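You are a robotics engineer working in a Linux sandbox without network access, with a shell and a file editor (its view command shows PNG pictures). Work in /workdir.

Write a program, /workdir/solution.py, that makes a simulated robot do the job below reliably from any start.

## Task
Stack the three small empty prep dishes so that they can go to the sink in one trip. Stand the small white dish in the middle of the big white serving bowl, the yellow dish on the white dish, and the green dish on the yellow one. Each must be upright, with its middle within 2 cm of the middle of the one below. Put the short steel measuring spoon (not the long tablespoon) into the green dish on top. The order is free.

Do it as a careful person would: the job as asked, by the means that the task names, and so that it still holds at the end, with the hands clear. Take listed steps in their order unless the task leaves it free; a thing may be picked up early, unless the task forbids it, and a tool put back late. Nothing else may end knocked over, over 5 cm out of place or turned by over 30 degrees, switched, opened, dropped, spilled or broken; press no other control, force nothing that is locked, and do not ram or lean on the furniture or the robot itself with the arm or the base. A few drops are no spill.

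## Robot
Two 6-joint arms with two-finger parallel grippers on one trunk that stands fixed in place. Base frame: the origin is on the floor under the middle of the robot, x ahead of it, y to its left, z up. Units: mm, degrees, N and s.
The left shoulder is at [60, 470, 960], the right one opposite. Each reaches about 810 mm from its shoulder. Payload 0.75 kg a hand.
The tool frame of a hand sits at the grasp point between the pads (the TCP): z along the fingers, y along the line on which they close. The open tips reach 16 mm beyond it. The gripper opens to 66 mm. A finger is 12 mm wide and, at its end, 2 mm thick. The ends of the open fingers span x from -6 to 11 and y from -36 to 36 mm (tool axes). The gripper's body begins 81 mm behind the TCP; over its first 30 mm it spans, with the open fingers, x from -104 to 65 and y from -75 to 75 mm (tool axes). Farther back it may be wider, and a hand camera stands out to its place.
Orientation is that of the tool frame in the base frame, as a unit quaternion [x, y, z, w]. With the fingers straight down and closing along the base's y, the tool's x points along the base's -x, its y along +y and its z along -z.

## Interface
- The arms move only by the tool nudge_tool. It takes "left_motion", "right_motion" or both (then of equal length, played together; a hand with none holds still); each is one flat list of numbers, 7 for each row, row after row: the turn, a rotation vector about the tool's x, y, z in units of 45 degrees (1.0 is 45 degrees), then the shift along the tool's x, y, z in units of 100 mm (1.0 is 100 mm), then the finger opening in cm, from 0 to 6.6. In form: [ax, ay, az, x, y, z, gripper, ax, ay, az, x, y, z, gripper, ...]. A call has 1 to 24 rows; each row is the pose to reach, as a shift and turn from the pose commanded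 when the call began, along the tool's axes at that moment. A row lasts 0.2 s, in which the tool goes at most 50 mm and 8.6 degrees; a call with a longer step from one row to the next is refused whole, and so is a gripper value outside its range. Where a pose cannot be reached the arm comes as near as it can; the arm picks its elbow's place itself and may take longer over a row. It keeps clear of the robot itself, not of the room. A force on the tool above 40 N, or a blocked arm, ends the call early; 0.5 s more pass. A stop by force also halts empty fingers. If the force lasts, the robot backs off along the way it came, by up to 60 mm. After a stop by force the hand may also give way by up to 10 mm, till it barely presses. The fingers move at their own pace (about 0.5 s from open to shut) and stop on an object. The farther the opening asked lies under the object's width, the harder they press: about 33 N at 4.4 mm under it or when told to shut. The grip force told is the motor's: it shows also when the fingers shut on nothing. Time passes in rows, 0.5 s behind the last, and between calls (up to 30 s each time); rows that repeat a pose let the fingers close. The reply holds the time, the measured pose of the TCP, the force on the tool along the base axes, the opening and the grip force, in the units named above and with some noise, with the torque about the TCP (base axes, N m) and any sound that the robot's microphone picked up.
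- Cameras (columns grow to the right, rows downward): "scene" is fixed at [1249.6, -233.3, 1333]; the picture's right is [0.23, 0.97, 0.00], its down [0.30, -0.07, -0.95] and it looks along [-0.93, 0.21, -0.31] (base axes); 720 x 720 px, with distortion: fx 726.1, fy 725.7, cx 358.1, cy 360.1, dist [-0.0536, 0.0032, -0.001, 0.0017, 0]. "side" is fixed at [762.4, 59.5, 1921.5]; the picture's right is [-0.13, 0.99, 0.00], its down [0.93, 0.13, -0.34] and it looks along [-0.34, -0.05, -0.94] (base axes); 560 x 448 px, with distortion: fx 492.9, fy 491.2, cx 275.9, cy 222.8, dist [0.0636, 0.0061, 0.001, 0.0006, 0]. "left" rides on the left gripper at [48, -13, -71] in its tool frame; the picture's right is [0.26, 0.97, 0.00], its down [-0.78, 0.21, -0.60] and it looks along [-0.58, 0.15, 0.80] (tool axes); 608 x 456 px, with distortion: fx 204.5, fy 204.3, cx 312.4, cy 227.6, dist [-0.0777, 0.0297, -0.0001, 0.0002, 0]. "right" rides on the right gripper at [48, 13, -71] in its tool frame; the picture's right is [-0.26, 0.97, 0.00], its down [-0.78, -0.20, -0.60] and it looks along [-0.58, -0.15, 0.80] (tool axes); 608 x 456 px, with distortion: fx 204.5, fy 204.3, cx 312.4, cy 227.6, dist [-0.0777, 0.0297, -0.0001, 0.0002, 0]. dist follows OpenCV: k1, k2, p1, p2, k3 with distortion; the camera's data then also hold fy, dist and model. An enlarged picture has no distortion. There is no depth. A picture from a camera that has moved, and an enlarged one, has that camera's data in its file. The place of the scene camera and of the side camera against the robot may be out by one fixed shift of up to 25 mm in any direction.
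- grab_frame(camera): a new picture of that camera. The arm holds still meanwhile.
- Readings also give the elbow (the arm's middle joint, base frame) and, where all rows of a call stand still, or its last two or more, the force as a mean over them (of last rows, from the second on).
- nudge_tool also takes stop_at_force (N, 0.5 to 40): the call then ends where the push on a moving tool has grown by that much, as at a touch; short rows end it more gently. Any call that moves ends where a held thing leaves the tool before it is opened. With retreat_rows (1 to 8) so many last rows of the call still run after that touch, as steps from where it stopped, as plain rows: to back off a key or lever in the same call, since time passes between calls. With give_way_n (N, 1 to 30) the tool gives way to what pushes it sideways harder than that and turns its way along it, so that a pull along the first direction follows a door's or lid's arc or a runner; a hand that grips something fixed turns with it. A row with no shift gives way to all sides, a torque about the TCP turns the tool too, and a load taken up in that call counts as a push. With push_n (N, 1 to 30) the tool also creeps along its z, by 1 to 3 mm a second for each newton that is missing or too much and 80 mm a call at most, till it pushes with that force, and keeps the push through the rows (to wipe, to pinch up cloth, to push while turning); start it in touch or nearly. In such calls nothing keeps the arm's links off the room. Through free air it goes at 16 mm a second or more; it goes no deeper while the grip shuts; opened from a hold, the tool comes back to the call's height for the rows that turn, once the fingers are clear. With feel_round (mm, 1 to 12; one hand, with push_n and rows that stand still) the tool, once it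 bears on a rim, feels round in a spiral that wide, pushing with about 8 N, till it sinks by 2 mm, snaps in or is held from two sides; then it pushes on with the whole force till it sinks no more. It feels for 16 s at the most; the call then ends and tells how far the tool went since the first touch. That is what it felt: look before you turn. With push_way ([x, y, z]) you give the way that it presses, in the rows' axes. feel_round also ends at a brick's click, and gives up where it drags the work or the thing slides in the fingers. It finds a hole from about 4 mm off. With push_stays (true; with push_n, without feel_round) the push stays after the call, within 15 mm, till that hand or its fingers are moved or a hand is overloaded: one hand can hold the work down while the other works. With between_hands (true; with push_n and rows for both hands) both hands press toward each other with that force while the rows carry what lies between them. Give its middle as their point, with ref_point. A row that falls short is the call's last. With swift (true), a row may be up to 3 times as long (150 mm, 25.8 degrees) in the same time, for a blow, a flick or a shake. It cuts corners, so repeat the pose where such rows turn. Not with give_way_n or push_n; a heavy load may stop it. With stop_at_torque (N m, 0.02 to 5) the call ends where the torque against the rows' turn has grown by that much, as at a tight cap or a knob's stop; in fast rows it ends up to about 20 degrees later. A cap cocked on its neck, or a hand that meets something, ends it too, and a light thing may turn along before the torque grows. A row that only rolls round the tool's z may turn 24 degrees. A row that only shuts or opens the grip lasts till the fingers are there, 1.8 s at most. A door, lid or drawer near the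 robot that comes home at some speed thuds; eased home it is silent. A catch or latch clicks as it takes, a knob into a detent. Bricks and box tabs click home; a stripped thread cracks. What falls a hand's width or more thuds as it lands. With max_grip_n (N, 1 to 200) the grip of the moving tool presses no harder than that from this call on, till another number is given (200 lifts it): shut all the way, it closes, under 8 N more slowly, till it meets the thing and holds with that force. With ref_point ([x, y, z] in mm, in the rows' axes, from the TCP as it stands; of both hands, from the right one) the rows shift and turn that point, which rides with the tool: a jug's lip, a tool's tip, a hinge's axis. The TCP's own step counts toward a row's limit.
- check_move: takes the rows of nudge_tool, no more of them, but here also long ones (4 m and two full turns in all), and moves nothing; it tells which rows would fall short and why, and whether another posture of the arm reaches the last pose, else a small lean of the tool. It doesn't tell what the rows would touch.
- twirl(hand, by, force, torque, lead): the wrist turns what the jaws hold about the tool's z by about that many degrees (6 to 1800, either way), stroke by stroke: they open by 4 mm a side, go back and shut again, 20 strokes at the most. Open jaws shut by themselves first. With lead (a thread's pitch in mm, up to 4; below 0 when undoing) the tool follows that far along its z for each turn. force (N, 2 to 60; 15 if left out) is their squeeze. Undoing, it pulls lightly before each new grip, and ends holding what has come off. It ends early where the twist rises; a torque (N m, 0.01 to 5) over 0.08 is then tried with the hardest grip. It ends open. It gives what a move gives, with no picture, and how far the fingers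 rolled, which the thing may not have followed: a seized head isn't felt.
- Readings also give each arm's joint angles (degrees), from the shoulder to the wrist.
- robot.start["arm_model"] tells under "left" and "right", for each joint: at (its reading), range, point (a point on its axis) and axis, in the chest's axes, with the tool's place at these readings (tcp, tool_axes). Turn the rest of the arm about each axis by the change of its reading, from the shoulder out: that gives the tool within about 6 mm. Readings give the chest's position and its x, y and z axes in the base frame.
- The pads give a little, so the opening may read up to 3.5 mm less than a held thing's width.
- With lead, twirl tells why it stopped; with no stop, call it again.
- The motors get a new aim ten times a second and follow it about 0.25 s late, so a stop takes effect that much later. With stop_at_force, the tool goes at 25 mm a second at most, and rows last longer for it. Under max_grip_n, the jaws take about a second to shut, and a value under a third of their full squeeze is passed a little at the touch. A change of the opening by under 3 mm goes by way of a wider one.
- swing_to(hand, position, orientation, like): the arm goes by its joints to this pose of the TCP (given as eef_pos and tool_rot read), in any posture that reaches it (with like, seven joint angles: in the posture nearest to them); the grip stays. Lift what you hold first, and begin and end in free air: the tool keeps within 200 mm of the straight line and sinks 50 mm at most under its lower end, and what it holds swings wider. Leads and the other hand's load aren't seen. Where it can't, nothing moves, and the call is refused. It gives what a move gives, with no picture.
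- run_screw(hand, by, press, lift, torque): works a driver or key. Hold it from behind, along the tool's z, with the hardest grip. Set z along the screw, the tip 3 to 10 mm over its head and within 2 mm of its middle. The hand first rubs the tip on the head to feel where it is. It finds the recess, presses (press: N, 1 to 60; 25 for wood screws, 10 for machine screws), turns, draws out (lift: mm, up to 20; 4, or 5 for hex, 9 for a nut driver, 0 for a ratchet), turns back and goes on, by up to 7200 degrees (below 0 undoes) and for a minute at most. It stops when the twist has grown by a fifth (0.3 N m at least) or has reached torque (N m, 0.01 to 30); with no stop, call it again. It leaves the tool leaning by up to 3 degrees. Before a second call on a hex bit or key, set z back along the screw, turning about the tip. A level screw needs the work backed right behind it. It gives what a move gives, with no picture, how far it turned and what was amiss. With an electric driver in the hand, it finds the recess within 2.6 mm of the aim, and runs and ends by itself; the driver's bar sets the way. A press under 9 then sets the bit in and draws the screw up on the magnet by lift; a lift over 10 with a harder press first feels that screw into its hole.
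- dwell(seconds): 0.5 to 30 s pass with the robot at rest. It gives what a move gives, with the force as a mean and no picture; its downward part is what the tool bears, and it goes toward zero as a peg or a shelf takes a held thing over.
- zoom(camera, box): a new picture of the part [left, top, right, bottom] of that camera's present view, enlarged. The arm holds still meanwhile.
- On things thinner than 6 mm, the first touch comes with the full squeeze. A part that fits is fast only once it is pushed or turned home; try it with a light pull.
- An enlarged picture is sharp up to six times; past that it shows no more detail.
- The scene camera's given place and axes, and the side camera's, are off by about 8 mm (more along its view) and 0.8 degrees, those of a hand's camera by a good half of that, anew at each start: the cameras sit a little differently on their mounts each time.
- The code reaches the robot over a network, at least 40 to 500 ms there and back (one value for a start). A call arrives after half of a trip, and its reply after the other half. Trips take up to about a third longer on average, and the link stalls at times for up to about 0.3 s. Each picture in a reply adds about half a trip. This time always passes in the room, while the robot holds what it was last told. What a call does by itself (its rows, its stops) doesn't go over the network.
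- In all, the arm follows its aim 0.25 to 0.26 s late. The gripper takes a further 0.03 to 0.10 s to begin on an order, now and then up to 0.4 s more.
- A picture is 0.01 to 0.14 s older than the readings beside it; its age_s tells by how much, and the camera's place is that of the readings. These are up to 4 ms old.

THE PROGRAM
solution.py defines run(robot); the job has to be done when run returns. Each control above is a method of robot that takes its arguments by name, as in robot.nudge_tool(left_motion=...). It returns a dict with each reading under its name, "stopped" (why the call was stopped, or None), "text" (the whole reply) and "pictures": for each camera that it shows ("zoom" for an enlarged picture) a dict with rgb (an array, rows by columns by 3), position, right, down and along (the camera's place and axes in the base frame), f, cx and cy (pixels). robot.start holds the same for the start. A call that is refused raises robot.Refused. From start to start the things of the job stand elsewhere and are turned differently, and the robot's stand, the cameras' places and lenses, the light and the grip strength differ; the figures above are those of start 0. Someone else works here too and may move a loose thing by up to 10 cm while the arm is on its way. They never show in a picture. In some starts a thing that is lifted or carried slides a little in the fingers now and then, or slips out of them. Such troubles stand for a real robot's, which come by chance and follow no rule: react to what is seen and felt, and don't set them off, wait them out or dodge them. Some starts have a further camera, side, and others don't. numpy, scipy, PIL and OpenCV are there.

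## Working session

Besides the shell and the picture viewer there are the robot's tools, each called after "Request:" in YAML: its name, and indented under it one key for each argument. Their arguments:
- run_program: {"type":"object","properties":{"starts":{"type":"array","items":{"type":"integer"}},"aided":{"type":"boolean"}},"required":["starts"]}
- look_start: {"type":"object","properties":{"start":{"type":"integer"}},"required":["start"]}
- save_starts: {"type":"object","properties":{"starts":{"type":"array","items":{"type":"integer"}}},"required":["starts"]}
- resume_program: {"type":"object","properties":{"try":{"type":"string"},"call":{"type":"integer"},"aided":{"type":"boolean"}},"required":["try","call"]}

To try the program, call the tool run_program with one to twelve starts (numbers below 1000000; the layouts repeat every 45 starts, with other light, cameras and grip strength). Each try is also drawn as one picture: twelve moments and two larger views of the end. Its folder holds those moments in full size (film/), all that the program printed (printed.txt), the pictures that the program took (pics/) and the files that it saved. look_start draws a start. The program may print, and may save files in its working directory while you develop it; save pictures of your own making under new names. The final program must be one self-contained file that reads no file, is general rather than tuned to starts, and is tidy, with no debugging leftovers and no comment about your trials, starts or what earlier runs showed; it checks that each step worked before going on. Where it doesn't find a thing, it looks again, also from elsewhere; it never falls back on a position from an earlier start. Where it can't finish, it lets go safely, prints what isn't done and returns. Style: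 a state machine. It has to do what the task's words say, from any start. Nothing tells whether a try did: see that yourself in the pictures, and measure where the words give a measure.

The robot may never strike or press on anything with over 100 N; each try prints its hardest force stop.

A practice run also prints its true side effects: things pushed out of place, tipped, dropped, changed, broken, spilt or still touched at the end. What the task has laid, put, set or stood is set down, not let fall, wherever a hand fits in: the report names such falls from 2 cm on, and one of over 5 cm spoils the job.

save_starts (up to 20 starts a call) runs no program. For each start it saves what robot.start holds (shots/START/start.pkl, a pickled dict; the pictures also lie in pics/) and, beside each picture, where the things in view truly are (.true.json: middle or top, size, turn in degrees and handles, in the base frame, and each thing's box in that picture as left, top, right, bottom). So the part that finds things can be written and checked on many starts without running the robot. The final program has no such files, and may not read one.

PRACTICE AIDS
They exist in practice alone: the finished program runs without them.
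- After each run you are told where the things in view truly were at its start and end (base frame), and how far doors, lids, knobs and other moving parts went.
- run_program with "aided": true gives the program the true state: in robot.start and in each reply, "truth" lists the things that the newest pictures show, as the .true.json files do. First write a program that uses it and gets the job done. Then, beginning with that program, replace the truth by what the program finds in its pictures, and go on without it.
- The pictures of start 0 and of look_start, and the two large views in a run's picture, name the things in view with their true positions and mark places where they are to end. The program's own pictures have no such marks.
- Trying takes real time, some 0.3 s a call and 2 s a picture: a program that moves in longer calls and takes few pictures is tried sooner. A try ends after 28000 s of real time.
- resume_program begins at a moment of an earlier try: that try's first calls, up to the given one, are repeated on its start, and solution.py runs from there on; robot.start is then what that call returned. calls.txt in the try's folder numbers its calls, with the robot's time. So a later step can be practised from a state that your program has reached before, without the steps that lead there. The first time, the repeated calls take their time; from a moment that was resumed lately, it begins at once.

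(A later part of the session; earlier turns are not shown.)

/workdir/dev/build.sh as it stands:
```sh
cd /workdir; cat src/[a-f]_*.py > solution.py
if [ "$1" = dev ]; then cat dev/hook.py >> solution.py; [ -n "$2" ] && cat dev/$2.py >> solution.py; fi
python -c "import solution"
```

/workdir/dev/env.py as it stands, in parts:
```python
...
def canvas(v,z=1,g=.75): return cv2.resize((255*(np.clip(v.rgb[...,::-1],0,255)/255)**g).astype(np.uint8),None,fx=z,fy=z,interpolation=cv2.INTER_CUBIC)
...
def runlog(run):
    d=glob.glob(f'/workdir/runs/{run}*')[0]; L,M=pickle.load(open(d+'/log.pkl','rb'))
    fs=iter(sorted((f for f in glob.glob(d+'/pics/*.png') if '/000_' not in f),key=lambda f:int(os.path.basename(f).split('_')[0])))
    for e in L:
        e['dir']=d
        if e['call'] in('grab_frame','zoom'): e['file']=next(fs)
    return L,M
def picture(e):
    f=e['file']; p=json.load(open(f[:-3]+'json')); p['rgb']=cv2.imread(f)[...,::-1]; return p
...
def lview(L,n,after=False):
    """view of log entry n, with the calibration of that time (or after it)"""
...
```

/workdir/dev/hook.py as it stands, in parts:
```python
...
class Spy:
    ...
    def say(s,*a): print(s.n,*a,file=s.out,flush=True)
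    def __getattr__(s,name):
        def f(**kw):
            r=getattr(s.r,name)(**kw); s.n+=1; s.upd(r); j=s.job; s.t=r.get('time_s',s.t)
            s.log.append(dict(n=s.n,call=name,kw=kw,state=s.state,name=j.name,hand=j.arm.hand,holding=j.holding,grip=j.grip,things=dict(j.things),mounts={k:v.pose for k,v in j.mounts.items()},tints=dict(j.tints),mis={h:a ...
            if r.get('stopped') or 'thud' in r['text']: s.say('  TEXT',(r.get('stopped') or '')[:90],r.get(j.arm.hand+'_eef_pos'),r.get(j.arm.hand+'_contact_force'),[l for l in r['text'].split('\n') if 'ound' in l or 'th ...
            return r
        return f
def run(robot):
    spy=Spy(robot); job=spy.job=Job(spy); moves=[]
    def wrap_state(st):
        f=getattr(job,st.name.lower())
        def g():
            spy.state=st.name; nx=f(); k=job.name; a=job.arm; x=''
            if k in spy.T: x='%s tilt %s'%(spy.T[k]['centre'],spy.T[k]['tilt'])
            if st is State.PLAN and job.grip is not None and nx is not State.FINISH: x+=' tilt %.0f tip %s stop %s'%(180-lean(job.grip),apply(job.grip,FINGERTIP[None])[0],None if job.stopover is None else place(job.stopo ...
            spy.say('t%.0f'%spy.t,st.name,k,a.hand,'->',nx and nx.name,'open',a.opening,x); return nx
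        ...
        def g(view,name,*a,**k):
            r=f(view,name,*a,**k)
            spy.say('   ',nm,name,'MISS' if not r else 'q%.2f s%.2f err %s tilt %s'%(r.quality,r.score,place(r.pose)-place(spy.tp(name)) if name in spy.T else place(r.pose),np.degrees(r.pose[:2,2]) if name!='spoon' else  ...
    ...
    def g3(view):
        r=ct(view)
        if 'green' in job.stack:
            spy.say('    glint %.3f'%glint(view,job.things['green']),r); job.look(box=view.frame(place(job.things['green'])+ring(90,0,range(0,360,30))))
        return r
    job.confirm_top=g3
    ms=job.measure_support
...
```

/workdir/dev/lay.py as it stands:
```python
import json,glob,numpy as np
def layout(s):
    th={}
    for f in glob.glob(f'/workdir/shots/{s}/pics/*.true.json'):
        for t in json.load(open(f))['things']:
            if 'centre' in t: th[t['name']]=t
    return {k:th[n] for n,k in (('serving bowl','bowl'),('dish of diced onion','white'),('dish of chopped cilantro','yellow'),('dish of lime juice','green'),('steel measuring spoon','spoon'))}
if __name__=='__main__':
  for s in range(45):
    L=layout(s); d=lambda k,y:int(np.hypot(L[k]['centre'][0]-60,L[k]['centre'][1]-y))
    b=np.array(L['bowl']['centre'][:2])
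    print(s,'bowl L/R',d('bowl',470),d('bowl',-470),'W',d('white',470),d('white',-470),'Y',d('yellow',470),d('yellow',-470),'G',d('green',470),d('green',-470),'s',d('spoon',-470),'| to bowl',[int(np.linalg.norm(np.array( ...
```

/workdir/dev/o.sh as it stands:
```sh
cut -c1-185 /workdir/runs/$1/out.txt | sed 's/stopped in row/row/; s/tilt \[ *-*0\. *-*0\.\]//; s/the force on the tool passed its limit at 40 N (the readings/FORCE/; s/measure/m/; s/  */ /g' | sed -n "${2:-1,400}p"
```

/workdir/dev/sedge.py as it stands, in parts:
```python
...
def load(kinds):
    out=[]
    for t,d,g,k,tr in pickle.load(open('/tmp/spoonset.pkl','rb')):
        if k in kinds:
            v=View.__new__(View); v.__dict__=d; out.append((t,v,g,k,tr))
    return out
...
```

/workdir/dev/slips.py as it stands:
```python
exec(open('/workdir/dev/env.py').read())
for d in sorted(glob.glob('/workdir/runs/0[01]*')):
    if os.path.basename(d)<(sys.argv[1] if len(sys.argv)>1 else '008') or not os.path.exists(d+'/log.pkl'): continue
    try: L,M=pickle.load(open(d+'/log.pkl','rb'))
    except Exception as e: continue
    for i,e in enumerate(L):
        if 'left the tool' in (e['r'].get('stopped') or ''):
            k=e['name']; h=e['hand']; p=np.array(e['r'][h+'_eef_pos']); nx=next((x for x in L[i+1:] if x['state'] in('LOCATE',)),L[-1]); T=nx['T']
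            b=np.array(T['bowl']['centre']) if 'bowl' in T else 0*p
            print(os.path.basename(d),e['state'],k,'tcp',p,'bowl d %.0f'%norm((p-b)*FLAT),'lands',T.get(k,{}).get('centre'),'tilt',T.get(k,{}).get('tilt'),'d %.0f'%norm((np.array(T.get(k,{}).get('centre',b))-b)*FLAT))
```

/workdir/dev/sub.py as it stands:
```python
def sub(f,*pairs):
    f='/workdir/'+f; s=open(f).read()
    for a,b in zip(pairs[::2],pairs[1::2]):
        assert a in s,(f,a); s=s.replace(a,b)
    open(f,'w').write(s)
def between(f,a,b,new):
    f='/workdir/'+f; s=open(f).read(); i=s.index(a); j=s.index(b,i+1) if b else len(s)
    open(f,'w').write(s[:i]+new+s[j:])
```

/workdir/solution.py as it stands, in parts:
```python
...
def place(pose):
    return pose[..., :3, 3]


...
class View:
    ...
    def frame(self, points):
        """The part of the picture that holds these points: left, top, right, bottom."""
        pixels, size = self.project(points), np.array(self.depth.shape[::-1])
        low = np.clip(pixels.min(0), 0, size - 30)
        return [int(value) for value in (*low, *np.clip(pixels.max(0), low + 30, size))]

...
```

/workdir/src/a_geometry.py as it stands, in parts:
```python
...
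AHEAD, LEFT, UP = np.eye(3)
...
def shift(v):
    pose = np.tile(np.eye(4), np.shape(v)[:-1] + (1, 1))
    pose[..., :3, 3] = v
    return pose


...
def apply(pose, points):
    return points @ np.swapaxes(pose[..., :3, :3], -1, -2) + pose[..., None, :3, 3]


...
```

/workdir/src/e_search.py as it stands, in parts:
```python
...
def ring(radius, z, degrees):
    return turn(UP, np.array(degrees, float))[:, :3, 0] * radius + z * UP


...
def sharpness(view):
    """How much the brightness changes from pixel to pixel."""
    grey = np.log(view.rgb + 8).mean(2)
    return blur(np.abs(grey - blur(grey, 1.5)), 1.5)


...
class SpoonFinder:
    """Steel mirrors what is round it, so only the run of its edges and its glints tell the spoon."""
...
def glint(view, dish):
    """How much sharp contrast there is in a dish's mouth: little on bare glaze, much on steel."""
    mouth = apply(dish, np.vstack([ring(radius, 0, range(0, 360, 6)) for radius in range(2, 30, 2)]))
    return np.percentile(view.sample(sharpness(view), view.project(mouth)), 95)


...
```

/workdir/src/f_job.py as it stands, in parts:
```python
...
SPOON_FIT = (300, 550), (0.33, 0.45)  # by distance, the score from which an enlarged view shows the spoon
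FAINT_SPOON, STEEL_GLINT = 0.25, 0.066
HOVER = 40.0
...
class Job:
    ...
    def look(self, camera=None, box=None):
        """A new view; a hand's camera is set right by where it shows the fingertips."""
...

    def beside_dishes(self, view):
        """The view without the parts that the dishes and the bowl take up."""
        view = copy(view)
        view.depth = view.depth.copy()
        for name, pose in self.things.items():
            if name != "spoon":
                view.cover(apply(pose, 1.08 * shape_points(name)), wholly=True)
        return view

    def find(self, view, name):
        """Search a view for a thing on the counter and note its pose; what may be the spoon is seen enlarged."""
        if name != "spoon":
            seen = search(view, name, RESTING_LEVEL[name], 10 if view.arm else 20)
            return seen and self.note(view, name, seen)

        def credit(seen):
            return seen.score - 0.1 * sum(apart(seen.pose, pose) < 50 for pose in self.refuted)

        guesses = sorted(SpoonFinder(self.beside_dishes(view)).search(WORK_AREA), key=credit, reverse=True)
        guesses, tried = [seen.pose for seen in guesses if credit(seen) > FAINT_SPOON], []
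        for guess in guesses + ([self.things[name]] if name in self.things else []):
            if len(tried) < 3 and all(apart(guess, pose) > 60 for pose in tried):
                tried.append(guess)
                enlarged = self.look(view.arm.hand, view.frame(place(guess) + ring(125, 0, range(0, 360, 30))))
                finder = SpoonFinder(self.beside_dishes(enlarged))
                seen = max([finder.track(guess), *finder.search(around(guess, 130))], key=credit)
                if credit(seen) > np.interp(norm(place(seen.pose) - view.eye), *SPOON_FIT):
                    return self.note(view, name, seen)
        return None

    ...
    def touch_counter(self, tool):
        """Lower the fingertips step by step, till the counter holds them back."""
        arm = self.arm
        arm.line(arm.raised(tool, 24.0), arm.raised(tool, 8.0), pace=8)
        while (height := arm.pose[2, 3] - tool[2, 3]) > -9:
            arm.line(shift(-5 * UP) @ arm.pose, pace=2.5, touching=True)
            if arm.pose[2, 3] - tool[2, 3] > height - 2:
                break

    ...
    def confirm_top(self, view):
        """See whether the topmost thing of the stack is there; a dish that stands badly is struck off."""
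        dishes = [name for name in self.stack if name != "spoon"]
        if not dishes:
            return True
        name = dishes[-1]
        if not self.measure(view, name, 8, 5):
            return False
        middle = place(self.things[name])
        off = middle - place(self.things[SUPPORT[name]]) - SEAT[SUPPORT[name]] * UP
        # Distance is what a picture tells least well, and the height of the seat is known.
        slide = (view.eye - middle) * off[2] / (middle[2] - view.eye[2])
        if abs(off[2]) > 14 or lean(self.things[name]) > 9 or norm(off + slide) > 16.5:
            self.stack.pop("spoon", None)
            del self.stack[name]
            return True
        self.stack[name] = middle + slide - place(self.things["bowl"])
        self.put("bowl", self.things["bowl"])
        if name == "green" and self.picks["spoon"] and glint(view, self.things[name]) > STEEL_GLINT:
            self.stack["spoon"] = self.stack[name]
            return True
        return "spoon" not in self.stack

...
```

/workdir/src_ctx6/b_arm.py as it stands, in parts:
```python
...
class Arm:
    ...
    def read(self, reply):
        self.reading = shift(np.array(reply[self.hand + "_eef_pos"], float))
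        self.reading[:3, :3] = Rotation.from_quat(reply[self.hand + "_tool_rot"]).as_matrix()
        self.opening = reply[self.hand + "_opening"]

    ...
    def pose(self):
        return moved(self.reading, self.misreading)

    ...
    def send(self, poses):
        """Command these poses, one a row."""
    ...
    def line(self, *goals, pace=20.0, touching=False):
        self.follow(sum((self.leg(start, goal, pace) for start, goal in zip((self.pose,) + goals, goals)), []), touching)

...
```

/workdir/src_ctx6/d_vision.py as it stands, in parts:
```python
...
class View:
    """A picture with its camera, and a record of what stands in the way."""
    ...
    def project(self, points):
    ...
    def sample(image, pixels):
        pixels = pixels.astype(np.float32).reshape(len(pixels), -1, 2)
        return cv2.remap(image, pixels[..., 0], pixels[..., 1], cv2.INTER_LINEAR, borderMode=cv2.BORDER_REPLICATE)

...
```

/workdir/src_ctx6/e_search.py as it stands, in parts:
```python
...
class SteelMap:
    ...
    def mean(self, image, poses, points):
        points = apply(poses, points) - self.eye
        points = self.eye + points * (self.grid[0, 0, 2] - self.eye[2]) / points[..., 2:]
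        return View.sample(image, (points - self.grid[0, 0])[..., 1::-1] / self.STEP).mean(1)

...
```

```bash
cd /workdir && sh dev/o.sh 018_start167 | tail -60; ls runs/018_start167; cat runs/018_start167/calls.txt | tail -75 | cut -c1-200
```

```text
90 t256 APPROACH green right -> GRASP open 29.8 [493.0, -486.0, 933.0] tilt 0
93 held True open 4.0 tip [ 5.5 -39.5 -18.3] tilt 10 err [-1.1 0.7 -0.5] [1.4 2.7] 3
93 t261 GRASP green right -> CARRY open 4.0 [487.0, -487.0, 948.0] tilt 3
96 held True open 4.0 tip [ 5. -40.3 -17.7] tilt 10 err [-2.2 0.2 -0. ] [-0.6 0.9] 2
96 refind bowl q0.95 s0.69 err [-2.8 0.3 -0. ] [-2.2 -1.4 0.7]
96 t271 CARRY green right -> SET_DOWN open 4.0 [386.0, -191.0, 1109.0] tilt 2
98 held True open 4.0 tip [ 5.2 -40.6 -17.7] tilt 10 err [-1. -0. 0.9] [0.5 0.6] 1
98 support yellow True change [-0. 0.2 0.9] rel [-2.8 -0.7 -0.1]
100 held True open 4.0 tip [ 4.5 -40.4 -17.6] tilt 10 err [-1.6 -0.4 0.9] [-0.3 -0.3] 1
100 support yellow True change [1.6 0.4 0.3] rel [-0.6 0.1 0.3]
106 t291 SET_DOWN green right -> INSPECT open 30.1 [456.0, -175.0, 1033.0] tilt 0
108 refind bowl q0.96 s0.80 err [-2.5 1.8 0.5] [-2.4 -1.1 0.4]
108 m green q0.70 s0.64 err [-3. 0.2 1.2] [-2.4 -1.1 0.4]
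108 glint 0.024 True
109 t295 INSPECT spoon right -> LOCATE open 66.0 [353.0, -488.0, 919.0] tilt 0
112 find spoon q0.62 s0.62 err [2.5 0.8 0. ] tilt (-174, 0, -174.0, 0) [-2.4 -1.1 0.4]
112 t302 LOCATE spoon right -> PLAN open 66.0 [353.0, -488.0, 919.0] tilt 0
112 t302 PLAN spoon right -> APPROACH open 66.0 [353.0, -488.0, 919.0] tilt 0 tilt 0 tip [-27. -0. 0.] stop None
115 m spoon q0.69 s0.69 err [0.3 0.9 0. ] tilt (-175, 0, -174.0, 0) [-2.4 -1.1 0.4]
117 m spoon q0.67 s0.67 err [0.2 0.6 0. ] tilt (-175, 0, -174.0, 0) [-2.4 -1.1 0.4]
121 t327 APPROACH spoon right -> GRASP open 30.0 [353.0, -488.0, 919.0] tilt 0
122 TEXT row 1 (right hand): the force on the tool passed its limit at 40 N (the reading [384.1, -482.4, 925.7] [2.6, 0.4, 3.3] []
126 t338 RECOVER spoon right -> INSPECT open 22.3 [353.0, -488.0, 919.0] tilt 0
128 refind bowl q0.95 s0.80 err [-1.1 3.4 0.3] [-3.2 -0.8 0.1]
128 m green q0.70 s0.63 err [-1.8 1.6 1. ] [-3.2 -0.8 0.1]
128 glint 0.025 True
129 t345 INSPECT spoon right -> LOCATE open 66.0 [353.0, -488.0, 919.0] tilt 0
133 find spoon q0.59 s0.59 err [3.4 1.5 0. ] tilt (-172, 0, -171.0, 0) [-3.2 -0.8 0.1]
133 t354 LOCATE spoon right -> PLAN open 66.0 [353.0, -488.0, 919.0] tilt 0
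133 t354 PLAN spoon right -> APPROACH open 66.0 [353.0, -488.0, 919.0] tilt 0 tilt 0 tip [-27. -0. 0.] stop None
136 m spoon q0.66 s0.66 err [0.8 1.2 0. ] tilt (-173, 0, -171.0, 0) [-3.2 -0.8 0.1]
138 m spoon q0.66 s0.66 err [0. 0.8 0. ] tilt (-173, 0, -171.0, 0) [-3.2 -0.8 0.1]
142 t378 APPROACH spoon right -> GRASP open 29.8 [353.0, -488.0, 919.0] tilt 0
143 TEXT row 1 (right hand): the force on the tool passed its limit at 40 N (the reading [381.6, -481.6, 925.7] [3.4, -1.2, 4.4] []
147 t389 RECOVER spoon right -> INSPECT open 22.3 [354.0, -486.0, 919.0] tilt 0
149 refind bowl q0.95 s0.79 err [-1. 4. 0.1] [-3.6 -0.8 -0. ]
149 m green q0.70 s0.63 err [-1.7 2.2 0.8] [-3.6 -0.8 -0. ]
149 glint 0.023 True
150 t396 INSPECT spoon right -> LOCATE open 66.0 [354.0, -486.0, 919.0] tilt 0
154 find spoon q0.62 s0.62 err [3.3 2.2 0. ] tilt (-172, 0, -171.0, 0) [-3.6 -0.8 -0. ]
154 t405 LOCATE spoon right -> PLAN open 66.0 [354.0, -486.0, 919.0] tilt 0
154 t405 PLAN spoon right -> APPROACH open 66.0 [354.0, -486.0, 919.0] tilt 0 tilt 0 tip [-27. -0. 0.] stop None
157 m spoon q0.69 s0.69 err [0.8 1.2 0. ] tilt (-173, 0, -171.0, 0) [-3.6 -0.8 -0. ]
159 m spoon q0.63 s0.63 err [0.9 0.8 0. ] tilt (-173, 0, -171.0, 0) [-3.6 -0.8 -0. ]
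163 t429 APPROACH spoon right -> GRASP open 29.8 [354.0, -486.0, 919.0] tilt 0
166 held True open 7.9 tip [-27. -0. 0.] tilt 0 err [ 0.7 2.8 -5.5] [ 0.3 -0.1] 9
166 t434 GRASP spoon right -> CARRY open 7.9 [354.0, -487.0, 940.0] tilt 9
169 held True open 7.8 tip [-27. -0. 0.] tilt 0 err [ 3.9 5.1 -2. ] [-28.9 -19.5] 40
169 refind bowl q0.93 s0.73 err [-1.6 2.7 -0.1] [-2.8 -0.9 -0.1]
169 t443 CARRY spoon right -> SET_DOWN open 7.8 [393.0, -202.0, 1137.0] tilt 40
171 held True open 7.8 tip [-27. -0. 0.] tilt 0 err [ 4.5 5.4 -0.1] [-28. -19.7] 39
171 support green True change [1.9 1.7 0.5] rel [-4.5 -2.5 0.5]
173 held True open 7.8 tip [-27. -0. 0.] tilt 0 err [ 4.8 5.2 -0. ] [-28.9 -20. ] 41
173 support green True change [-0.1 -0.1 0.5] rel [-4.9 -2.4 0.9]
179 t463 SET_DOWN spoon right -> INSPECT open 21.8 [478.0, -152.0, 1047.0] tilt 23
181 refind bowl q0.94 s0.78 err [-0.5 3.6 0.4] [-3.8 -0.8 -0.1]
181 m green q0.66 s0.60 err [-1.6 1.7 1.2] [-3.8 -0.8 -0.1]
181 glint 0.120 True
182 t469 INSPECT None right -> FINISH open 66.0 
183 t476 FINISH None right -> None open 66.0 
calls.txt
film
film.png
log.pkl
out.txt
pics
printed.txt
solution.py
109 296.6 s zoom
110 302.4 s nudge_tool
111 302.9 s grab_frame
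112 305.2 s zoom
113 311.2 s nudge_tool
114 314.0 s nudge_tool
115 314.6 s grab_frame
116 317.3 s nudge_tool
117 317.8 s grab_frame
118 321.1 s nudge_tool
119 323.0 s nudge_tool
120 324.8 s nudge_tool
121 326.7 s nudge_tool
122 328.0 s nudge_tool
123 330.2 s nudge_tool
124 333.0 s nudge_tool
125 335.2 s nudge_tool
126 338.0 s nudge_tool
127 344.8 s nudge_tool
128 345.3 s grab_frame
129 346.9 s zoom
130 352.9 s nudge_tool
131 354.1 s nudge_tool
132 354.6 s grab_frame
133 356.7 s zoom
134 362.7 s nudge_tool
135 365.5 s nudge_tool
136 366.1 s grab_frame
137 368.6 s nudge_tool
138 369.1 s grab_frame
139 372.5 s nudge_tool
140 374.2 s nudge_tool
141 376.1 s nudge_tool
142 378.0 s nudge_tool
143 379.2 s nudge_tool
144 381.4 s nudge_tool
145 384.2 s nudge_tool
146 386.2 s nudge_tool
147 389.1 s nudge_tool
148 396.0 s nudge_tool
149 396.5 s grab_frame
150 397.9 s zoom
151 403.9 s nudge_tool
152 405.2 s nudge_tool
153 405.8 s grab_frame
154 407.9 s zoom
155 414.1 s nudge_tool
156 416.9 s nudge_tool
157 417.4 s grab_frame
158 419.9 s nudge_tool
159 420.4 s grab_frame
160 423.7 s nudge_tool
161 425.5 s nudge_tool
162 427.5 s nudge_tool
163 429.4 s nudge_tool
164 431.4 s nudge_tool
165 433.5 s nudge_tool
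166 434.1 s grab_frame
167 437.1 s nudge_tool
168 442.9 s nudge_tool
169 443.5 s grab_frame
170 447.5 s nudge_tool
171 448.0 s grab_frame
172 450.2 s nudge_tool
173 450.8 s grab_frame
174 452.9 s nudge_tool
175 455.2 s nudge_tool
176 456.9 s nudge_tool
177 458.9 s nudge_tool
178 460.7 s nudge_tool
179 462.7 s nudge_tool
180 468.9 s nudge_tool
181 469.3 s grab_frame
182 470.9 s zoom
183 476.1 s nudge_tool
```

```bash
cd /workdir && export OMP_NUM_THREADS=1 && cat > dev/ttouch.py <<'EOF'
exec(open('/workdir/dev/env.py').read())
for d in sorted(glob.glob('/workdir/runs/01[5-9]*')+glob.glob('/workdir/runs/02*')):
    if not os.path.exists(d+'/log.pkl'): continue
    if len(sys.argv)>1 and not any(a in d for a in sys.argv[1:]): continue
    L,M=pickle.load(open(d+'/log.pkl','rb'))
    for i,e in enumerate(L):
        if e['state']=='GRASP' and e['name']=='spoon' and L[i-1]['state']=='APPROACH':
            h=e['hand']; out=[]
            for x in L[i-4:i+1]:
                if x['call']!='nudge_tool': continue
                m=[m for m in M if m['n']==x['n']]
                r=x['r']; out.append('z%.1f%s F%s'%(r[h+'_eef_pos'][2],' c%.1f'%m[0]['cmd'][2,3] if m else '',np.array(r[h+'_contact_force']).round(0)))
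            print(os.path.basename(d),h,np.array(e['r'][h+'_eef_pos'][:2]).round(0),'|',' | '.join(out),'STOP' if e['r']['stopped'] else '',e['r'][h+'_opening'])
EOF
python dev/ttouch.py | cut -c1-260; python - <<'EOF'
exec(open('/workdir/dev/env.py').read())
L,M=runlog('018_start167')
print(L[121]['r']['text']); print(L[121]['kw'])
EOF
```

```text
015_start108 right [ 490. -311.] | z964.5 c960.0 F[4. 1. 6.] | z935.7 c933.5 F[6. 3. 6.] | z929.2 F[-4. -2. -0.] | z929.7 F[-10.  -4.  -0.]  9.4
015_start112 right [ 330. -323.] | z971.2 c965.5 F[2. 1. 7.] | z942.6 c938.1 F[3. 2. 6.] | z926.6 F[-3. -2. -3.] | z926.9 F[-6. -4. -0.]  9.0
015_start91 right [ 347. -303.] | z966.6 c962.7 F[ 2. -0.  6.] | z935.8 c932.6 F[2. 2. 7.] | z926.6 F[-1. -2. -1.] | z926.7 F[0. 1. 0.]  6.9
015_start96 right [ 397. -311.] | z970.2 c964.1 F[2. 2. 8.] | z942.0 c937.0 F[4. 3. 7.] | z926.7 F[-1.  0. -1.] | z926.9 F[-6. -3. -0.]  7.8
016_start100 right [ 434. -316.] | z961.7 c956.9 F[2. 0. 6.] | z933.4 c929.5 F[2. 2. 6.] | z926.4 F[-10.  -3.  -3.] | z926.6 F[-6. -2. -1.]  7.7
016_start108 right [ 493. -308.] | z967.7 c964.2 F[4. 1. 5.] | z937.3 c936.3 F[5. 2. 7.] | z929.1 F[2. 0. 1.] | z929.6 F[-5. -3. -0.]  9.2
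016_start112 right [ 328. -326.] | z971.7 c965.1 F[2. 0. 7.] | z944.3 c938.0 F[-0.  2.  8.] | z928.2 F[1. 0. 2.] | z928.4 F[-6. -3. -0.]  9.0
016_start116 right [ 576. -185.] | z974.9 c968.1 F[6. 4. 7.] | z945.3 c944.9 F[-21. -12.  -3.] | z943.0 F[-18. -10.  -6.] | z945.6 F[-13.  -7.  -4.]  0.0
016_start116 right [ 575. -183.] | z946.6 c940.8 F[-9. -5.  2.] | z943.7 F[-3. -3. -3.] | z941.9 F[-17.  -9.  -7.] | z942.2 F[3. 2. 1.]  7.8
016_start122 right [ 382. -480.] | z969.7 c969.8 F[0. 0. 7.] | z940.4 c940.4 F[ 0. -1.  6.] | z925.7 F[ 1. -1.  0.] | z925.7 F[1. 1. 0.]  8.0
016_start97 right [ 600. -321.] | z975.7 c971.3 F[4. 1. 6.] | z945.3 c941.4 F[2. 0. 6.] | z931.2 F[-17.  -4.  -4.] | z933.6 F[-18.  -5.   1.]  8.8
017_start122 right [ 381. -479.] | z935.2 c932.2 F[1. 0. 6.] | z930.6 c927.2 F[ 1. -0.  7.] | z925.8 c921.8 F[1. 0. 8.] | z925.5 c916.8 F[-2. -0. 23.] | z925.7 F[-3.  2. -1.] STOP 17.6
017_start122 right [ 382. -472.] | z937.4 c932.4 F[2. 0. 7.] | z931.7 c927.4 F[-0. -0.  6.] | z926.8 c921.9 F[-0.  0.  6.] | z925.6 c916.7 F[ 3. -0. 20.] | z925.5 F[ 0.  3. 18.]  8.3
017_start135 right [ 534. -337.] | z933.2 c928.5 F[1. 1. 6.] | z927.1 c923.3 F[3. 1. 6.] | z926.1 c917.1 F[-5. -0. 11.] | z926.2 F[-2.  2. 11.]  8.2
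017_start136 right [ 359. -300.] | z931.1 c925.2 F[2. 2. 7.] | z926.4 c920.2 F[ 0. -0.  8.] | z926.3 c914.9 F[ 4.  2. 22.] | z926.3 F[ 0.  3. 19.]  8.1
017_start137 right [ 551. -263.] | z936.6 c935.6 F[4. 2. 6.] | z932.9 c930.3 F[3. 2. 6.] | z927.8 c923.1 F[-1. -1.  9.] | z927.6 c916.3 F[ 6.  4. 19.] | z927.5 F[-2. -2. 14.]  9.0
017_start138 right [ 460. -269.] | z936.3 c930.5 F[2. 1. 6.] | z931.6 c925.4 F[2. 1. 6.] | z928.6 c920.2 F[-6. -3.  8.] | z928.6 c915.2 F[ 5.  2. 19.] | z927.7 F[-1.  0. -0.] STOP 14.6
017_start138 right [ 461. -273.] | z937.3 c930.0 F[2. 1. 7.] | z932.5 c924.9 F[2. 1. 6.] | z928.5 c920.0 F[ 4.  2. 11.] | z928.4 c914.5 F[ 4.  2. 18.] | z927.2 F[-8. -5. 11.]  8.7
017_start140 right [ 391. -310.] | z932.7 c930.6 F[2. 1. 6.] | z927.6 c925.6 F[2. 1. 7.] | z927.5 c920.2 F[ 5.  2. 20.] | z927.2 F[-3.  1. 18.]  7.8
017_start141 right [ 397. -308.] | z933.9 c927.9 F[2. 2. 8.] | z928.6 c922.2 F[1. 2. 9.] | z926.4 c916.4 F[ 8.  4. 19.] | z926.3 c911.4 F[-2. -2. 24.] | z926.2 F[-6.  4. 24.]  8.2
017_start146 right [ 418. -113.] | z932.2 c931.5 F[5. 3. 5.] | z927.4 c926.0 F[4. 4. 6.] | z925.8 c920.3 F[ 4.  2. 14.] | z925.9 F[-12. -14.   4.]  8.8
017_start146 right [ 388. -110.] | z929.6 c928.1 F[7. 9. 5.] | z926.0 c922.2 F[5. 6. 6.] | z925.8 c916.2 F[ 8.  9. 15.] | z925.7 F[ 6.  8. 13.]  7.3
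017_start154 right [ 529. -364.] | z932.1 c928.3 F[-2. -1.  4.] | z927.6 c923.1 F[3. 0. 8.] | z927.4 c918.1 F[15.  3. 18.] | z927.5 F[ 0. -2. 13.]  9.2
017_start158 right [ 473. -220.] | z936.9 c933.8 F[2. 2. 5.] | z930.7 c928.7 F[3. 2. 5.] | z926.3 c921.4 F[11.  8. 14.] | z926.4 c914.8 F[ 8.  6. 20.] | z926.1 F[-5. -1. 17.]  9.4
017_start158 right [ 475. -223.] | z936.0 c934.2 F[2. 1. 6.] | z931.3 c928.9 F[3. 2. 6.] | z926.3 c922.5 F[4. 2. 9.] | z926.1 c917.5 F[ 6.  6. 17.] | z926.1 F[ 4.  4. 13.]  1.0
018_start135 right [ 534. -344.] | z934.4 c929.5 F[1. 1. 6.] | z928.7 c924.4 F[3. 1. 6.] | z926.1 c918.7 F[ 8.  2. 15.] | z926.0 c913.7 F[-10.  -3.  14.] | z925.9 F[-8. -2. 14.]  8.0
018_start136 right [ 355. -302.] | z932.7 c926.1 F[0. 1. 6.] | z926.8 c921.1 F[ 3.  2. 11.] | z926.6 c915.3 F[ 2.  2. 23.] | z926.2 F[ 3.  5. 19.]  8.0
018_start139 right [ 340. -236.] | z936.8 c930.4 F[1. 2. 7.] | z932.1 c925.4 F[2. 2. 7.] | z927.5 c920.1 F[3. 2. 9.] | z927.4 c915.1 F[ 3.  2. 20.] | z927.1 F[ 5.  4. 20.]  7.8
018_start154 right [ 529. -355.] | z932.5 c928.7 F[5. 0. 6.] | z928.2 c923.6 F[3. 0. 7.] | z925.7 c917.4 F[12.  2. 16.] | z925.8 c912.4 F[ 7.  2. 20.] | z926.0 F[-2.  1. 15.]  8.1
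018_start158 right [ 476. -221.] | z935.8 c932.8 F[3. 2. 5.] | z930.3 c927.7 F[4. 2. 6.] | z926.6 c921.0 F[ 2.  3. 11.] | z926.6 c916.0 F[ 8.  7. 19.] | z926.3 F[ 1.  1. 16.]  8.3
018_start166 right [ 375. -236.] | z937.3 c930.5 F[1. 2. 7.] | z931.4 c925.3 F[2. 2. 6.] | z926.7 c919.6 F[1. 2. 7.] | z925.8 c914.1 F[ 4.  5. 19.] | z925.7 F[ 2. -0. 13.]  7.6
018_start167 right [ 384. -482.] | z935.7 c931.8 F[ 1. -0.  7.] | z930.7 c926.7 F[ 0. -0.  8.] | z925.6 c921.2 F[ 0. -1.  8.] | z925.3 c915.7 F[ 2. -1. 24.] | z925.7 F[3. 0. 3.] STOP 14.4
018_start167 right [ 382. -482.] | z936.1 c931.9 F[ 1. -1.  7.] | z931.5 c926.8 F[ 0. -1.  6.] | z926.6 c921.3 F[1. 0. 7.] | z925.5 c914.8 F[-4. -1. 19.] | z925.7 F[ 3. -1.  4.] STOP 10.9
018_start167 right [ 386. -480.] | z937.5 c933.1 F[ 1. -0.  6.] | z932.6 c928.0 F[1. 0. 7.] | z926.8 c922.5 F[ 1. -1.  6.] | z925.4 c917.3 F[ 1. -1. 20.] | z925.3 F[-1.  2. 18.]  8.1
018_start169 right [ 311. -300.] | z936.7 c931.2 F[3. 1. 7.] | z932.7 c925.9 F[2. 0. 8.] | z927.0 c921.0 F[2. 2. 7.] | z926.6 c916.0 F[ 2.  2. 23.] | z926.6 F[-0.  0. 19.]  7.8
018_start170 right [ 435. -130.] | z966.6 c966.7 F[-9. -8.  1.] | z928.3 c932.5 F[8. 7. 5.] | z927.5 c923.0 F[11.  8. 15.] | z927.4 F[-7. -5.  3.]  8.0
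018_start171 right [ 410. -208.] | z935.5 c929.1 F[3. 1. 7.] | z930.5 c924.0 F[2. 1. 6.] | z925.5 c919.1 F[3. 2. 6.] | z925.0 c913.9 F[ 8.  4. 20.] | z924.8 F[-1. -0. 16.]  9.2
018_start172 right [ 412. -203.] | z933.9 c927.4 F[2. 2. 7.] | z928.8 c922.5 F[1. 2. 7.] | z927.5 c916.1 F[ 3.  1. 18.] | z925.8 F[ 3. -1. 15.]  8.5
time_s: 328.0
left_eef_pos: [266.0, 443.1, 1252.1]
left_tool_rot: [-0.003, 0.994, -0.023, 0.105]
left_contact_force: [-0.7, -0.1, 0.6]
left_mean force: [0.34, -0.03, 0.02]
left_moment: [0.0, 0.0, -0.05]
left_opening: 66.0
left_finger_force: 0.0
left_joint angles: [6.2, -24.0, 0.0, 75.0, 1.4, 116.8, 7.2]
left_elbow: [-7.0, 477.0, 1258.0]
right_eef_pos: [384.1, -482.4, 925.7]
right_tool_rot: [-0.047, 0.999, 0.006, 0.008]
right_contact_force: [2.6, 0.4, 3.3]
right_mean force: [0.53, 1.06, 22.3]
right_moment: [-0.01, 0.07, -0.01]
right_opening: 14.4
right_finger_force: 0.0
right_joint angles: [-2.7, -1.1, 0.0, 118.0, 1.0, 62.3, -8.6]
right_elbow: [114.1, -473.0, 1261.0]
right joints allow a turn about the tool's z of: [180.0, -160.0]
chest position: [-0.0, -0.2, 960.1]
chest axes: [[1.0, 0.0, 0.0001], [0.0, 1.0, -0.0001], [-0.0001, 0.0001, 1.0]]
stops so far: 1, the hardest at 40 N
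stopped in row 1 (right hand): the force on the tool passed its limit at 40 N (the readings are from after the stop); the commanded pose is now the measured one
{'right_motion': [5.433541189402077e-20, -2.0159560769144403e-19, -9.687392777721794e-18, 5.684341886080802e-16, 0.0, -1.1368683772161603e-15, 0.0, 5.433541189402077e-20, -2.0159560769144403e-19, -9.687392777721794e-18, 5.684341886080802e-16, 0.0, -1.1368683772161603e-15, 0.0, 5.433541189402077e-20, -2.0159560769144403e-19, -9.687392777721794e-18, 5.684341886080802e-16, 0.0, -1.1368683772161603e-15, 0.0, 5.433541189402077e-20, -2.0159560769144403e-19, -9.687392777721794e-18, 5.684341886080802e-16, 0.0, -1.1368683772161603e-15, 0.0]}
```

```bash
cd /workdir && export OMP_NUM_THREADS=1 && cp -r src src_ctx7 && python - <<'EOF'
exec(open('/workdir/dev/sub.py').read())
sub('src/f_job.py','''        """Lower the fingertips step by step, till the counter holds them back."""''','''        """Lower the fingertips step by step till the counter holds them back, and take back the step that presses."""''',
'''            arm.line(shift(-5 * UP) @ arm.pose, pace=2.5, touching=True)
            if arm.pose[2, 3] - tool[2, 3] > height - 2:
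                break''','''            before = arm.command
            arm.line(shift(-5 * UP) @ arm.pose, pace=2.5, touching=True)
            if arm.pose[2, 3] - tool[2, 3] > height - 2:
                arm.send([before] * 2)
                break''')
EOF
cat dev/mont.py; cat > dev/tglint.py <<'EOF'
exec(open('/workdir/dev/env.py').read())
ims=[]
for d in sorted(glob.glob('/workdir/runs/018*')):
    L,M=runlog(os.path.basename(d))
    Z=[e for e in L if e['call']=='zoom' and e['state']=='INSPECT']
    for e in Z[:1]+Z[-1:]:
        v=View(picture(e)); im=cv2.resize(canvas(v,1,1),(260,220),interpolation=cv2.INTER_AREA); 
        cv2.putText(im,'%s %d t%s'%(d[-3:],e['n'],e['T'].get('spoon',{}).get('tilt')),(3,14),0,.5,(0,0,255),1); ims.append(im)
ims+= [ims[0]*0]*(-len(ims)%6)
cv2.imwrite('/tmp/g.png',np.vstack([np.hstack(ims[i:i+6]) for i in range(0,len(ims),6)]))
EOF
python dev/tglint.py
```

```text
import sys,cv2,numpy as np,os
def mont(ims,cols,w=None):
    ims=[i for i in ims if i is not None]
    h0=max(i.shape[0] for i in ims);w0=max(i.shape[1] for i in ims)
    rows=(len(ims)+cols-1)//cols
    M=np.zeros((rows*h0,cols*w0,3),np.uint8)
    for k,i in enumerate(ims):
        M[k//cols*h0:k//cols*h0+i.shape[0],k%cols*w0:k%cols*w0+i.shape[1]]=i
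    if w: M=cv2.resize(M,None,fx=w/M.shape[1],fy=w/M.shape[1],interpolation=cv2.INTER_AREA)
    return M
def lab(i,t):
    i=i.copy();cv2.putText(i,str(t),(5,22),0,0.7,(0,0,0),4);cv2.putText(i,str(t),(5,22),0,0.7,(0,255,255),2);return i
def scat(x,y,c=None,t='',W=300,H=220,xl=None,yl=None):
    x=np.asarray(x,float);y=np.asarray(y,float); im=np.full((H,W,3),255,np.uint8)
    xl=xl or (x.min(),x.max()); yl=yl or (y.min(),y.max())
    f=lambda a,b:(int(30+(a-xl[0])/(xl[1]-xl[0]+1e-9)*(W-40)),int(H-18-(b-yl[0])/(yl[1]-yl[0]+1e-9)*(H-36)))
    if yl[0]<0<yl[1]: cv2.line(im,f(xl[0],0),f(xl[1],0),(200,200,200))
    for i,(a,b) in enumerate(zip(x,y)): cv2.circle(im,f(a,b),2,(0,0,0) if c is None or c[i]==0 else (0,0,255) if c[i]>0 else (255,0,0),-1)
    for s,p in(('%.3g'%xl[0],(25,H-3)),('%.3g'%xl[1],(W-40,H-3)),('%.3g'%yl[0],(0,H-18)),('%.3g'%yl[1],(0,22)),(t,(50,11))): cv2.putText(im,s,p,0,.38,(0,0,0))
    cv2.rectangle(im,(0,0),(W-1,H-1),(150,150,150)); return im
```

View /tmp/g.png

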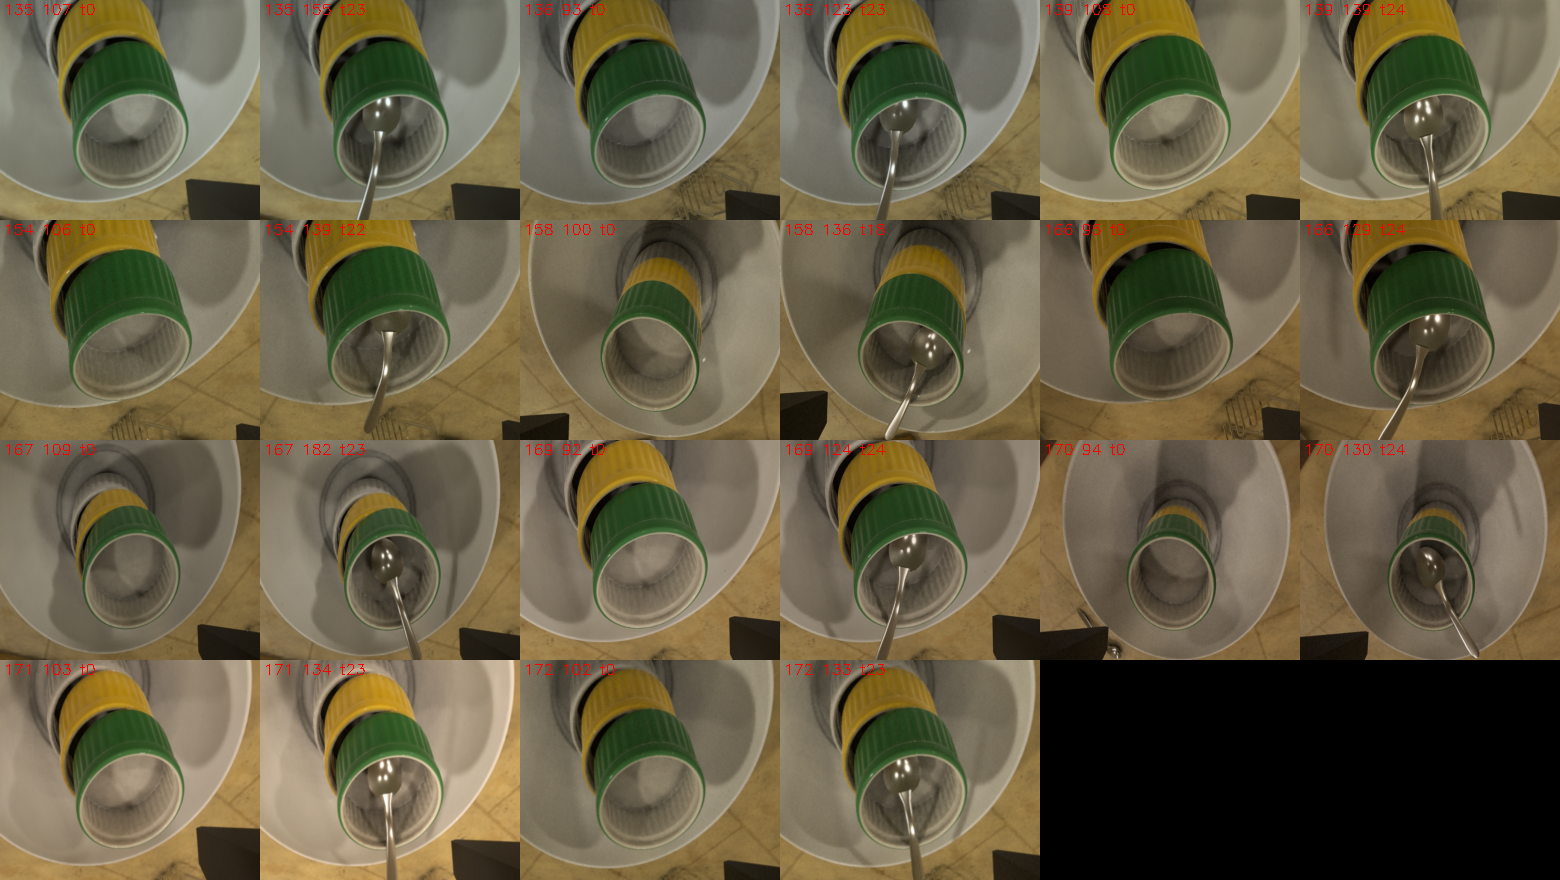

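```bash
cd /workdir && export OMP_NUM_THREADS=1 && cat > dev/tglint2.py <<'EOF'
exec(open('/workdir/dev/env.py').read())
for d in sorted(glob.glob('/workdir/runs/018*')+glob.glob('/workdir/runs/019*')+glob.glob('/workdir/runs/02*')):
    if not os.path.exists(d+'/log.pkl'): continue
    L,M=runlog(os.path.basename(d))
    Z=[e for e in L if e['call']=='zoom' and e['state']=='INSPECT']
    out=[]
    for e in Z[:1]+Z[-1:]:
        v=lview(L,e['n']); dish=e['things']['green']
        mouth = apply(dish, np.vstack([ring(radius, 0, range(0, 360, 2)) for radius in range(2, 33, 1)]))
        s=v.sample(sharpness(v), v.project(mouth))
        b=v.sample(v.rgb.mean(2), v.project(mouth))
        out.append('%d %s p90 %.3f p95 %.3f p99 %.3f hi %.2f'%(e['n'],v.rgb.shape[:2],*np.percentile(s,[90,95,99]),np.percentile(b,99.5)/np.percentile(b,70)))
    print(d[-3:],' | '.join(out))
EOF
python dev/tglint2.py
```

```text
135 107 (454, 608) p90 0.013 p95 0.016 p99 0.025 hi 1.48 | 155 (454, 608) p90 0.035 p95 0.052 p99 0.096 hi 2.76
136 93 (454, 608) p90 0.016 p95 0.021 p99 0.036 hi 1.43 | 123 (454, 608) p90 0.040 p95 0.061 p99 0.128 hi 2.42
139 108 (454, 608) p90 0.015 p95 0.020 p99 0.031 hi 1.36 | 139 (454, 608) p90 0.114 p95 0.156 p99 0.201 hi 2.58
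154 106 (454, 608) p90 0.015 p95 0.017 p99 0.025 hi 1.39 | 139 (454, 608) p90 0.045 p95 0.091 p99 0.178 hi 2.94
158 100 (454, 608) p90 0.021 p95 0.025 p99 0.033 hi 1.36 | 136 (454, 608) p90 0.059 p95 0.097 p99 0.158 hi 3.04
166 95 (454, 608) p90 0.017 p95 0.020 p99 0.028 hi 1.53 | 129 (454, 608) p90 0.050 p95 0.094 p99 0.159 hi 2.77
167 109 (454, 608) p90 0.014 p95 0.019 p99 0.030 hi 1.19 | 182 (454, 608) p90 0.089 p95 0.126 p99 0.178 hi 3.02
168 
169 92 (454, 608) p90 0.017 p95 0.022 p99 0.033 hi 1.31 | 124 (454, 608) p90 0.065 p95 0.107 p99 0.169 hi 2.54
170 94 (454, 608) p90 0.022 p95 0.031 p99 0.044 hi 1.28 | 130 (454, 608) p90 0.047 p95 0.071 p99 0.131 hi 2.69
171 103 (454, 608) p90 0.013 p95 0.017 p99 0.024 hi 1.33 | 134 (454, 608) p90 0.074 p95 0.095 p99 0.126 hi 2.24
172 102 (454, 608) p90 0.015 p95 0.018 p99 0.023 hi 1.33 | 133 (454, 608) p90 0.078 p95 0.100 p99 0.127 hi 2.36
```

```bash
cd /workdir && export OMP_NUM_THREADS=1 && python dev/slips.py 004; ls -d runs/0* | wc -l
```

```text
009_start1 CARRY white tcp [ 333.6  279.7 1056.7] bowl d 316 lands [330.0, 269.0, 933.0] tilt 0 d 308
009_start1 RECOVER yellow tcp [460.4 266.  981.6] bowl d 279 lands [440.0, 227.0, 933.0] tilt 0 d 240
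014_start8 CARRY yellow tcp [ 540.8  185.5 1093.3] bowl d 247 lands [550.0, 155.0, 933.0] tilt 0 d 228
015_start91 CARRY white tcp [ 331.4  285.7 1090.6] bowl d 323 lands [336.0, 319.0, 933.0] tilt 0 d 352
015_start91 CARRY white tcp [ 431.5  388.4 1084.2] bowl d 402 lands [455.0, 412.0, 933.0] tilt 0 d 425
015_start91 CARRY green tcp [ 518.9 -293.  1054.6] bowl d 287 lands [501.0, -260.0, 933.0] tilt 0 d 251
016_start100 CARRY yellow tcp [ 714.   198.6 1046.9] bowl d 327 lands [726.0, 162.0, 933.0] tilt 0 d 309
016_start108 CARRY green tcp [ 538.4  -80.7 1096.4] bowl d 124 lands [644.0, -178.0, 933.0] tilt 0 d 257
016_start112 CARRY yellow tcp [ 615.9  246.2 1089.5] bowl d 243 lands [634.0, 251.0, 933.0] tilt 0 d 253
016_start116 CARRY spoon tcp [ 418.5  -79.  1157.9] bowl d 150 lands [403.0, -86.0, 919.0] tilt 0 d 165
016_start122 CARRY white tcp [ 373.6  117.7 1039.4] bowl d 318 lands [352.0, 157.0, 933.0] tilt 0 d 362
017_start140 CARRY white tcp [ 333.3  285.9 1057.3] bowl d 354 lands [326.0, 274.0, 933.0] tilt 0 d 343
017_start140 CARRY green tcp [ 584.5 -193.1 1079.8] bowl d 250 lands [625.0, -182.0, 933.0] tilt 0 d 281
017_start146 CARRY yellow tcp [ 521.3  252.9 1092.1] bowl d 169 lands [549.0, 282.0, 933.0] tilt 0 d 208
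017_start146 CARRY spoon tcp [ 371.  -157.6 1094. ] bowl d 317 lands [393.0, -75.0, 921.0] tilt 173 d 234
017_start158 CARRY white tcp [ 440.3  477.  1066.4] bowl d 363 lands [437.0, 489.0, 933.0] tilt 0 d 376
018_start168 CARRY green tcp [ 359.2 -116.3 1125.1] bowl d 127 lands [379.0, -177.0, 955.0] tilt 77 d 155
71
```

```bash
cd /workdir && export OMP_NUM_THREADS=1 && python - <<'EOF'
exec(open('/workdir/dev/sub.py').read())
sub('src/e_search.py','''    mouth = apply(dish, np.vstack([ring(radius, 0, range(0, 360, 6)) for radius in range(2, 30, 2)]))
    return np.percentile(view.sample(sharpness(view), view.project(mouth)), 95)''','''    mouth = apply(dish, np.vstack([ring(radius, 0, range(0, 360, 2)) for radius in range(2, 33)]))
    return np.ptp(np.percentile(view.sample(sharpness(view), view.project(mouth)), [50, 99]))''')
sub('src/f_job.py','''        if name == "green" and self.picks["spoon"] and glint(view, self.things[name]) > STEEL_GLINT:
''','''        if name == "green" and self.picks["spoon"] and glint(self.enlarge(view, middle, 90), self.things[name]) > STEEL_GLINT:
''','''enlarged = self.look(view.arm.hand, view.frame(place(guess) + ring(125, 0, range(0, 360, 30))))
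                finder = SpoonFinder(self.beside_dishes(enlarged))''','''finder = SpoonFinder(self.beside_dishes(self.enlarge(view, place(guess), 125)))''',
'''    def beside_dishes(self, view):''','''    def enlarge(self, view, point, radius):
        """A new, enlarged view of what lies within so many mm of a point."""
        return self.look(view.arm.hand, view.frame(point + ring(radius, 0, range(0, 360, 30))))

    def beside_dishes(self, view):''','0.25, 0.066','0.25, 0.055')
sub('dev/hook.py','''        if 'green' in job.stack:
            spy.say('    glint %.3f'%glint(view,job.things['green']),r); job.look(box=view.frame(place(job.things['green'])+ring(90,0,range(0,360,30))))
        return r
    job.confirm_top=g3''','''        return r
    job.confirm_top=g3
    global glint
    gl=glint
    def glint(v,d):
        x=gl(v,d); spy.say('    glint %.3f'%x); return x''')
sub('dev/tglint2.py',"out.append('%d","out.append('G%.3f '%glint(v,dish)+'%d")
EOF
python dev/tglint2.py | cut -c1-170; sh dev/build.sh; wc solution.py
```

```text
135 G0.019 107 (454, 608) p90 0.013 p95 0.016 p99 0.025 hi 1.48 | G0.086 155 (454, 608) p90 0.035 p95 0.052 p99 0.096 hi 2.76
136 G0.027 93 (454, 608) p90 0.016 p95 0.021 p99 0.036 hi 1.43 | G0.115 123 (454, 608) p90 0.040 p95 0.061 p99 0.128 hi 2.42
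139 G0.024 108 (454, 608) p90 0.015 p95 0.020 p99 0.031 hi 1.36 | G0.186 139 (454, 608) p90 0.114 p95 0.156 p99 0.201 hi 2.58
154 G0.015 106 (454, 608) p90 0.015 p95 0.017 p99 0.025 hi 1.39 | G0.162 139 (454, 608) p90 0.045 p95 0.091 p99 0.178 hi 2.94
158 G0.023 100 (454, 608) p90 0.021 p95 0.025 p99 0.033 hi 1.36 | G0.140 136 (454, 608) p90 0.059 p95 0.097 p99 0.158 hi 3.04
166 G0.017 95 (454, 608) p90 0.017 p95 0.020 p99 0.028 hi 1.53 | G0.143 129 (454, 608) p90 0.050 p95 0.094 p99 0.159 hi 2.77
167 G0.025 109 (454, 608) p90 0.014 p95 0.019 p99 0.030 hi 1.19 | G0.166 182 (454, 608) p90 0.089 p95 0.126 p99 0.178 hi 3.02
168 
169 G0.026 92 (454, 608) p90 0.017 p95 0.022 p99 0.033 hi 1.31 | G0.156 124 (454, 608) p90 0.065 p95 0.107 p99 0.169 hi 2.54
170 G0.032 94 (454, 608) p90 0.022 p95 0.031 p99 0.044 hi 1.28 | G0.113 130 (454, 608) p90 0.047 p95 0.071 p99 0.131 hi 2.69
171 G0.018 103 (454, 608) p90 0.013 p95 0.017 p99 0.024 hi 1.33 | G0.114 134 (454, 608) p90 0.074 p95 0.095 p99 0.126 hi 2.24
172 G0.014 102 (454, 608) p90 0.015 p95 0.018 p99 0.023 hi 1.33 | G0.113 133 (454, 608) p90 0.078 p95 0.100 p99 0.127 hi 2.36
 1630  9944 81751 solution.py
```

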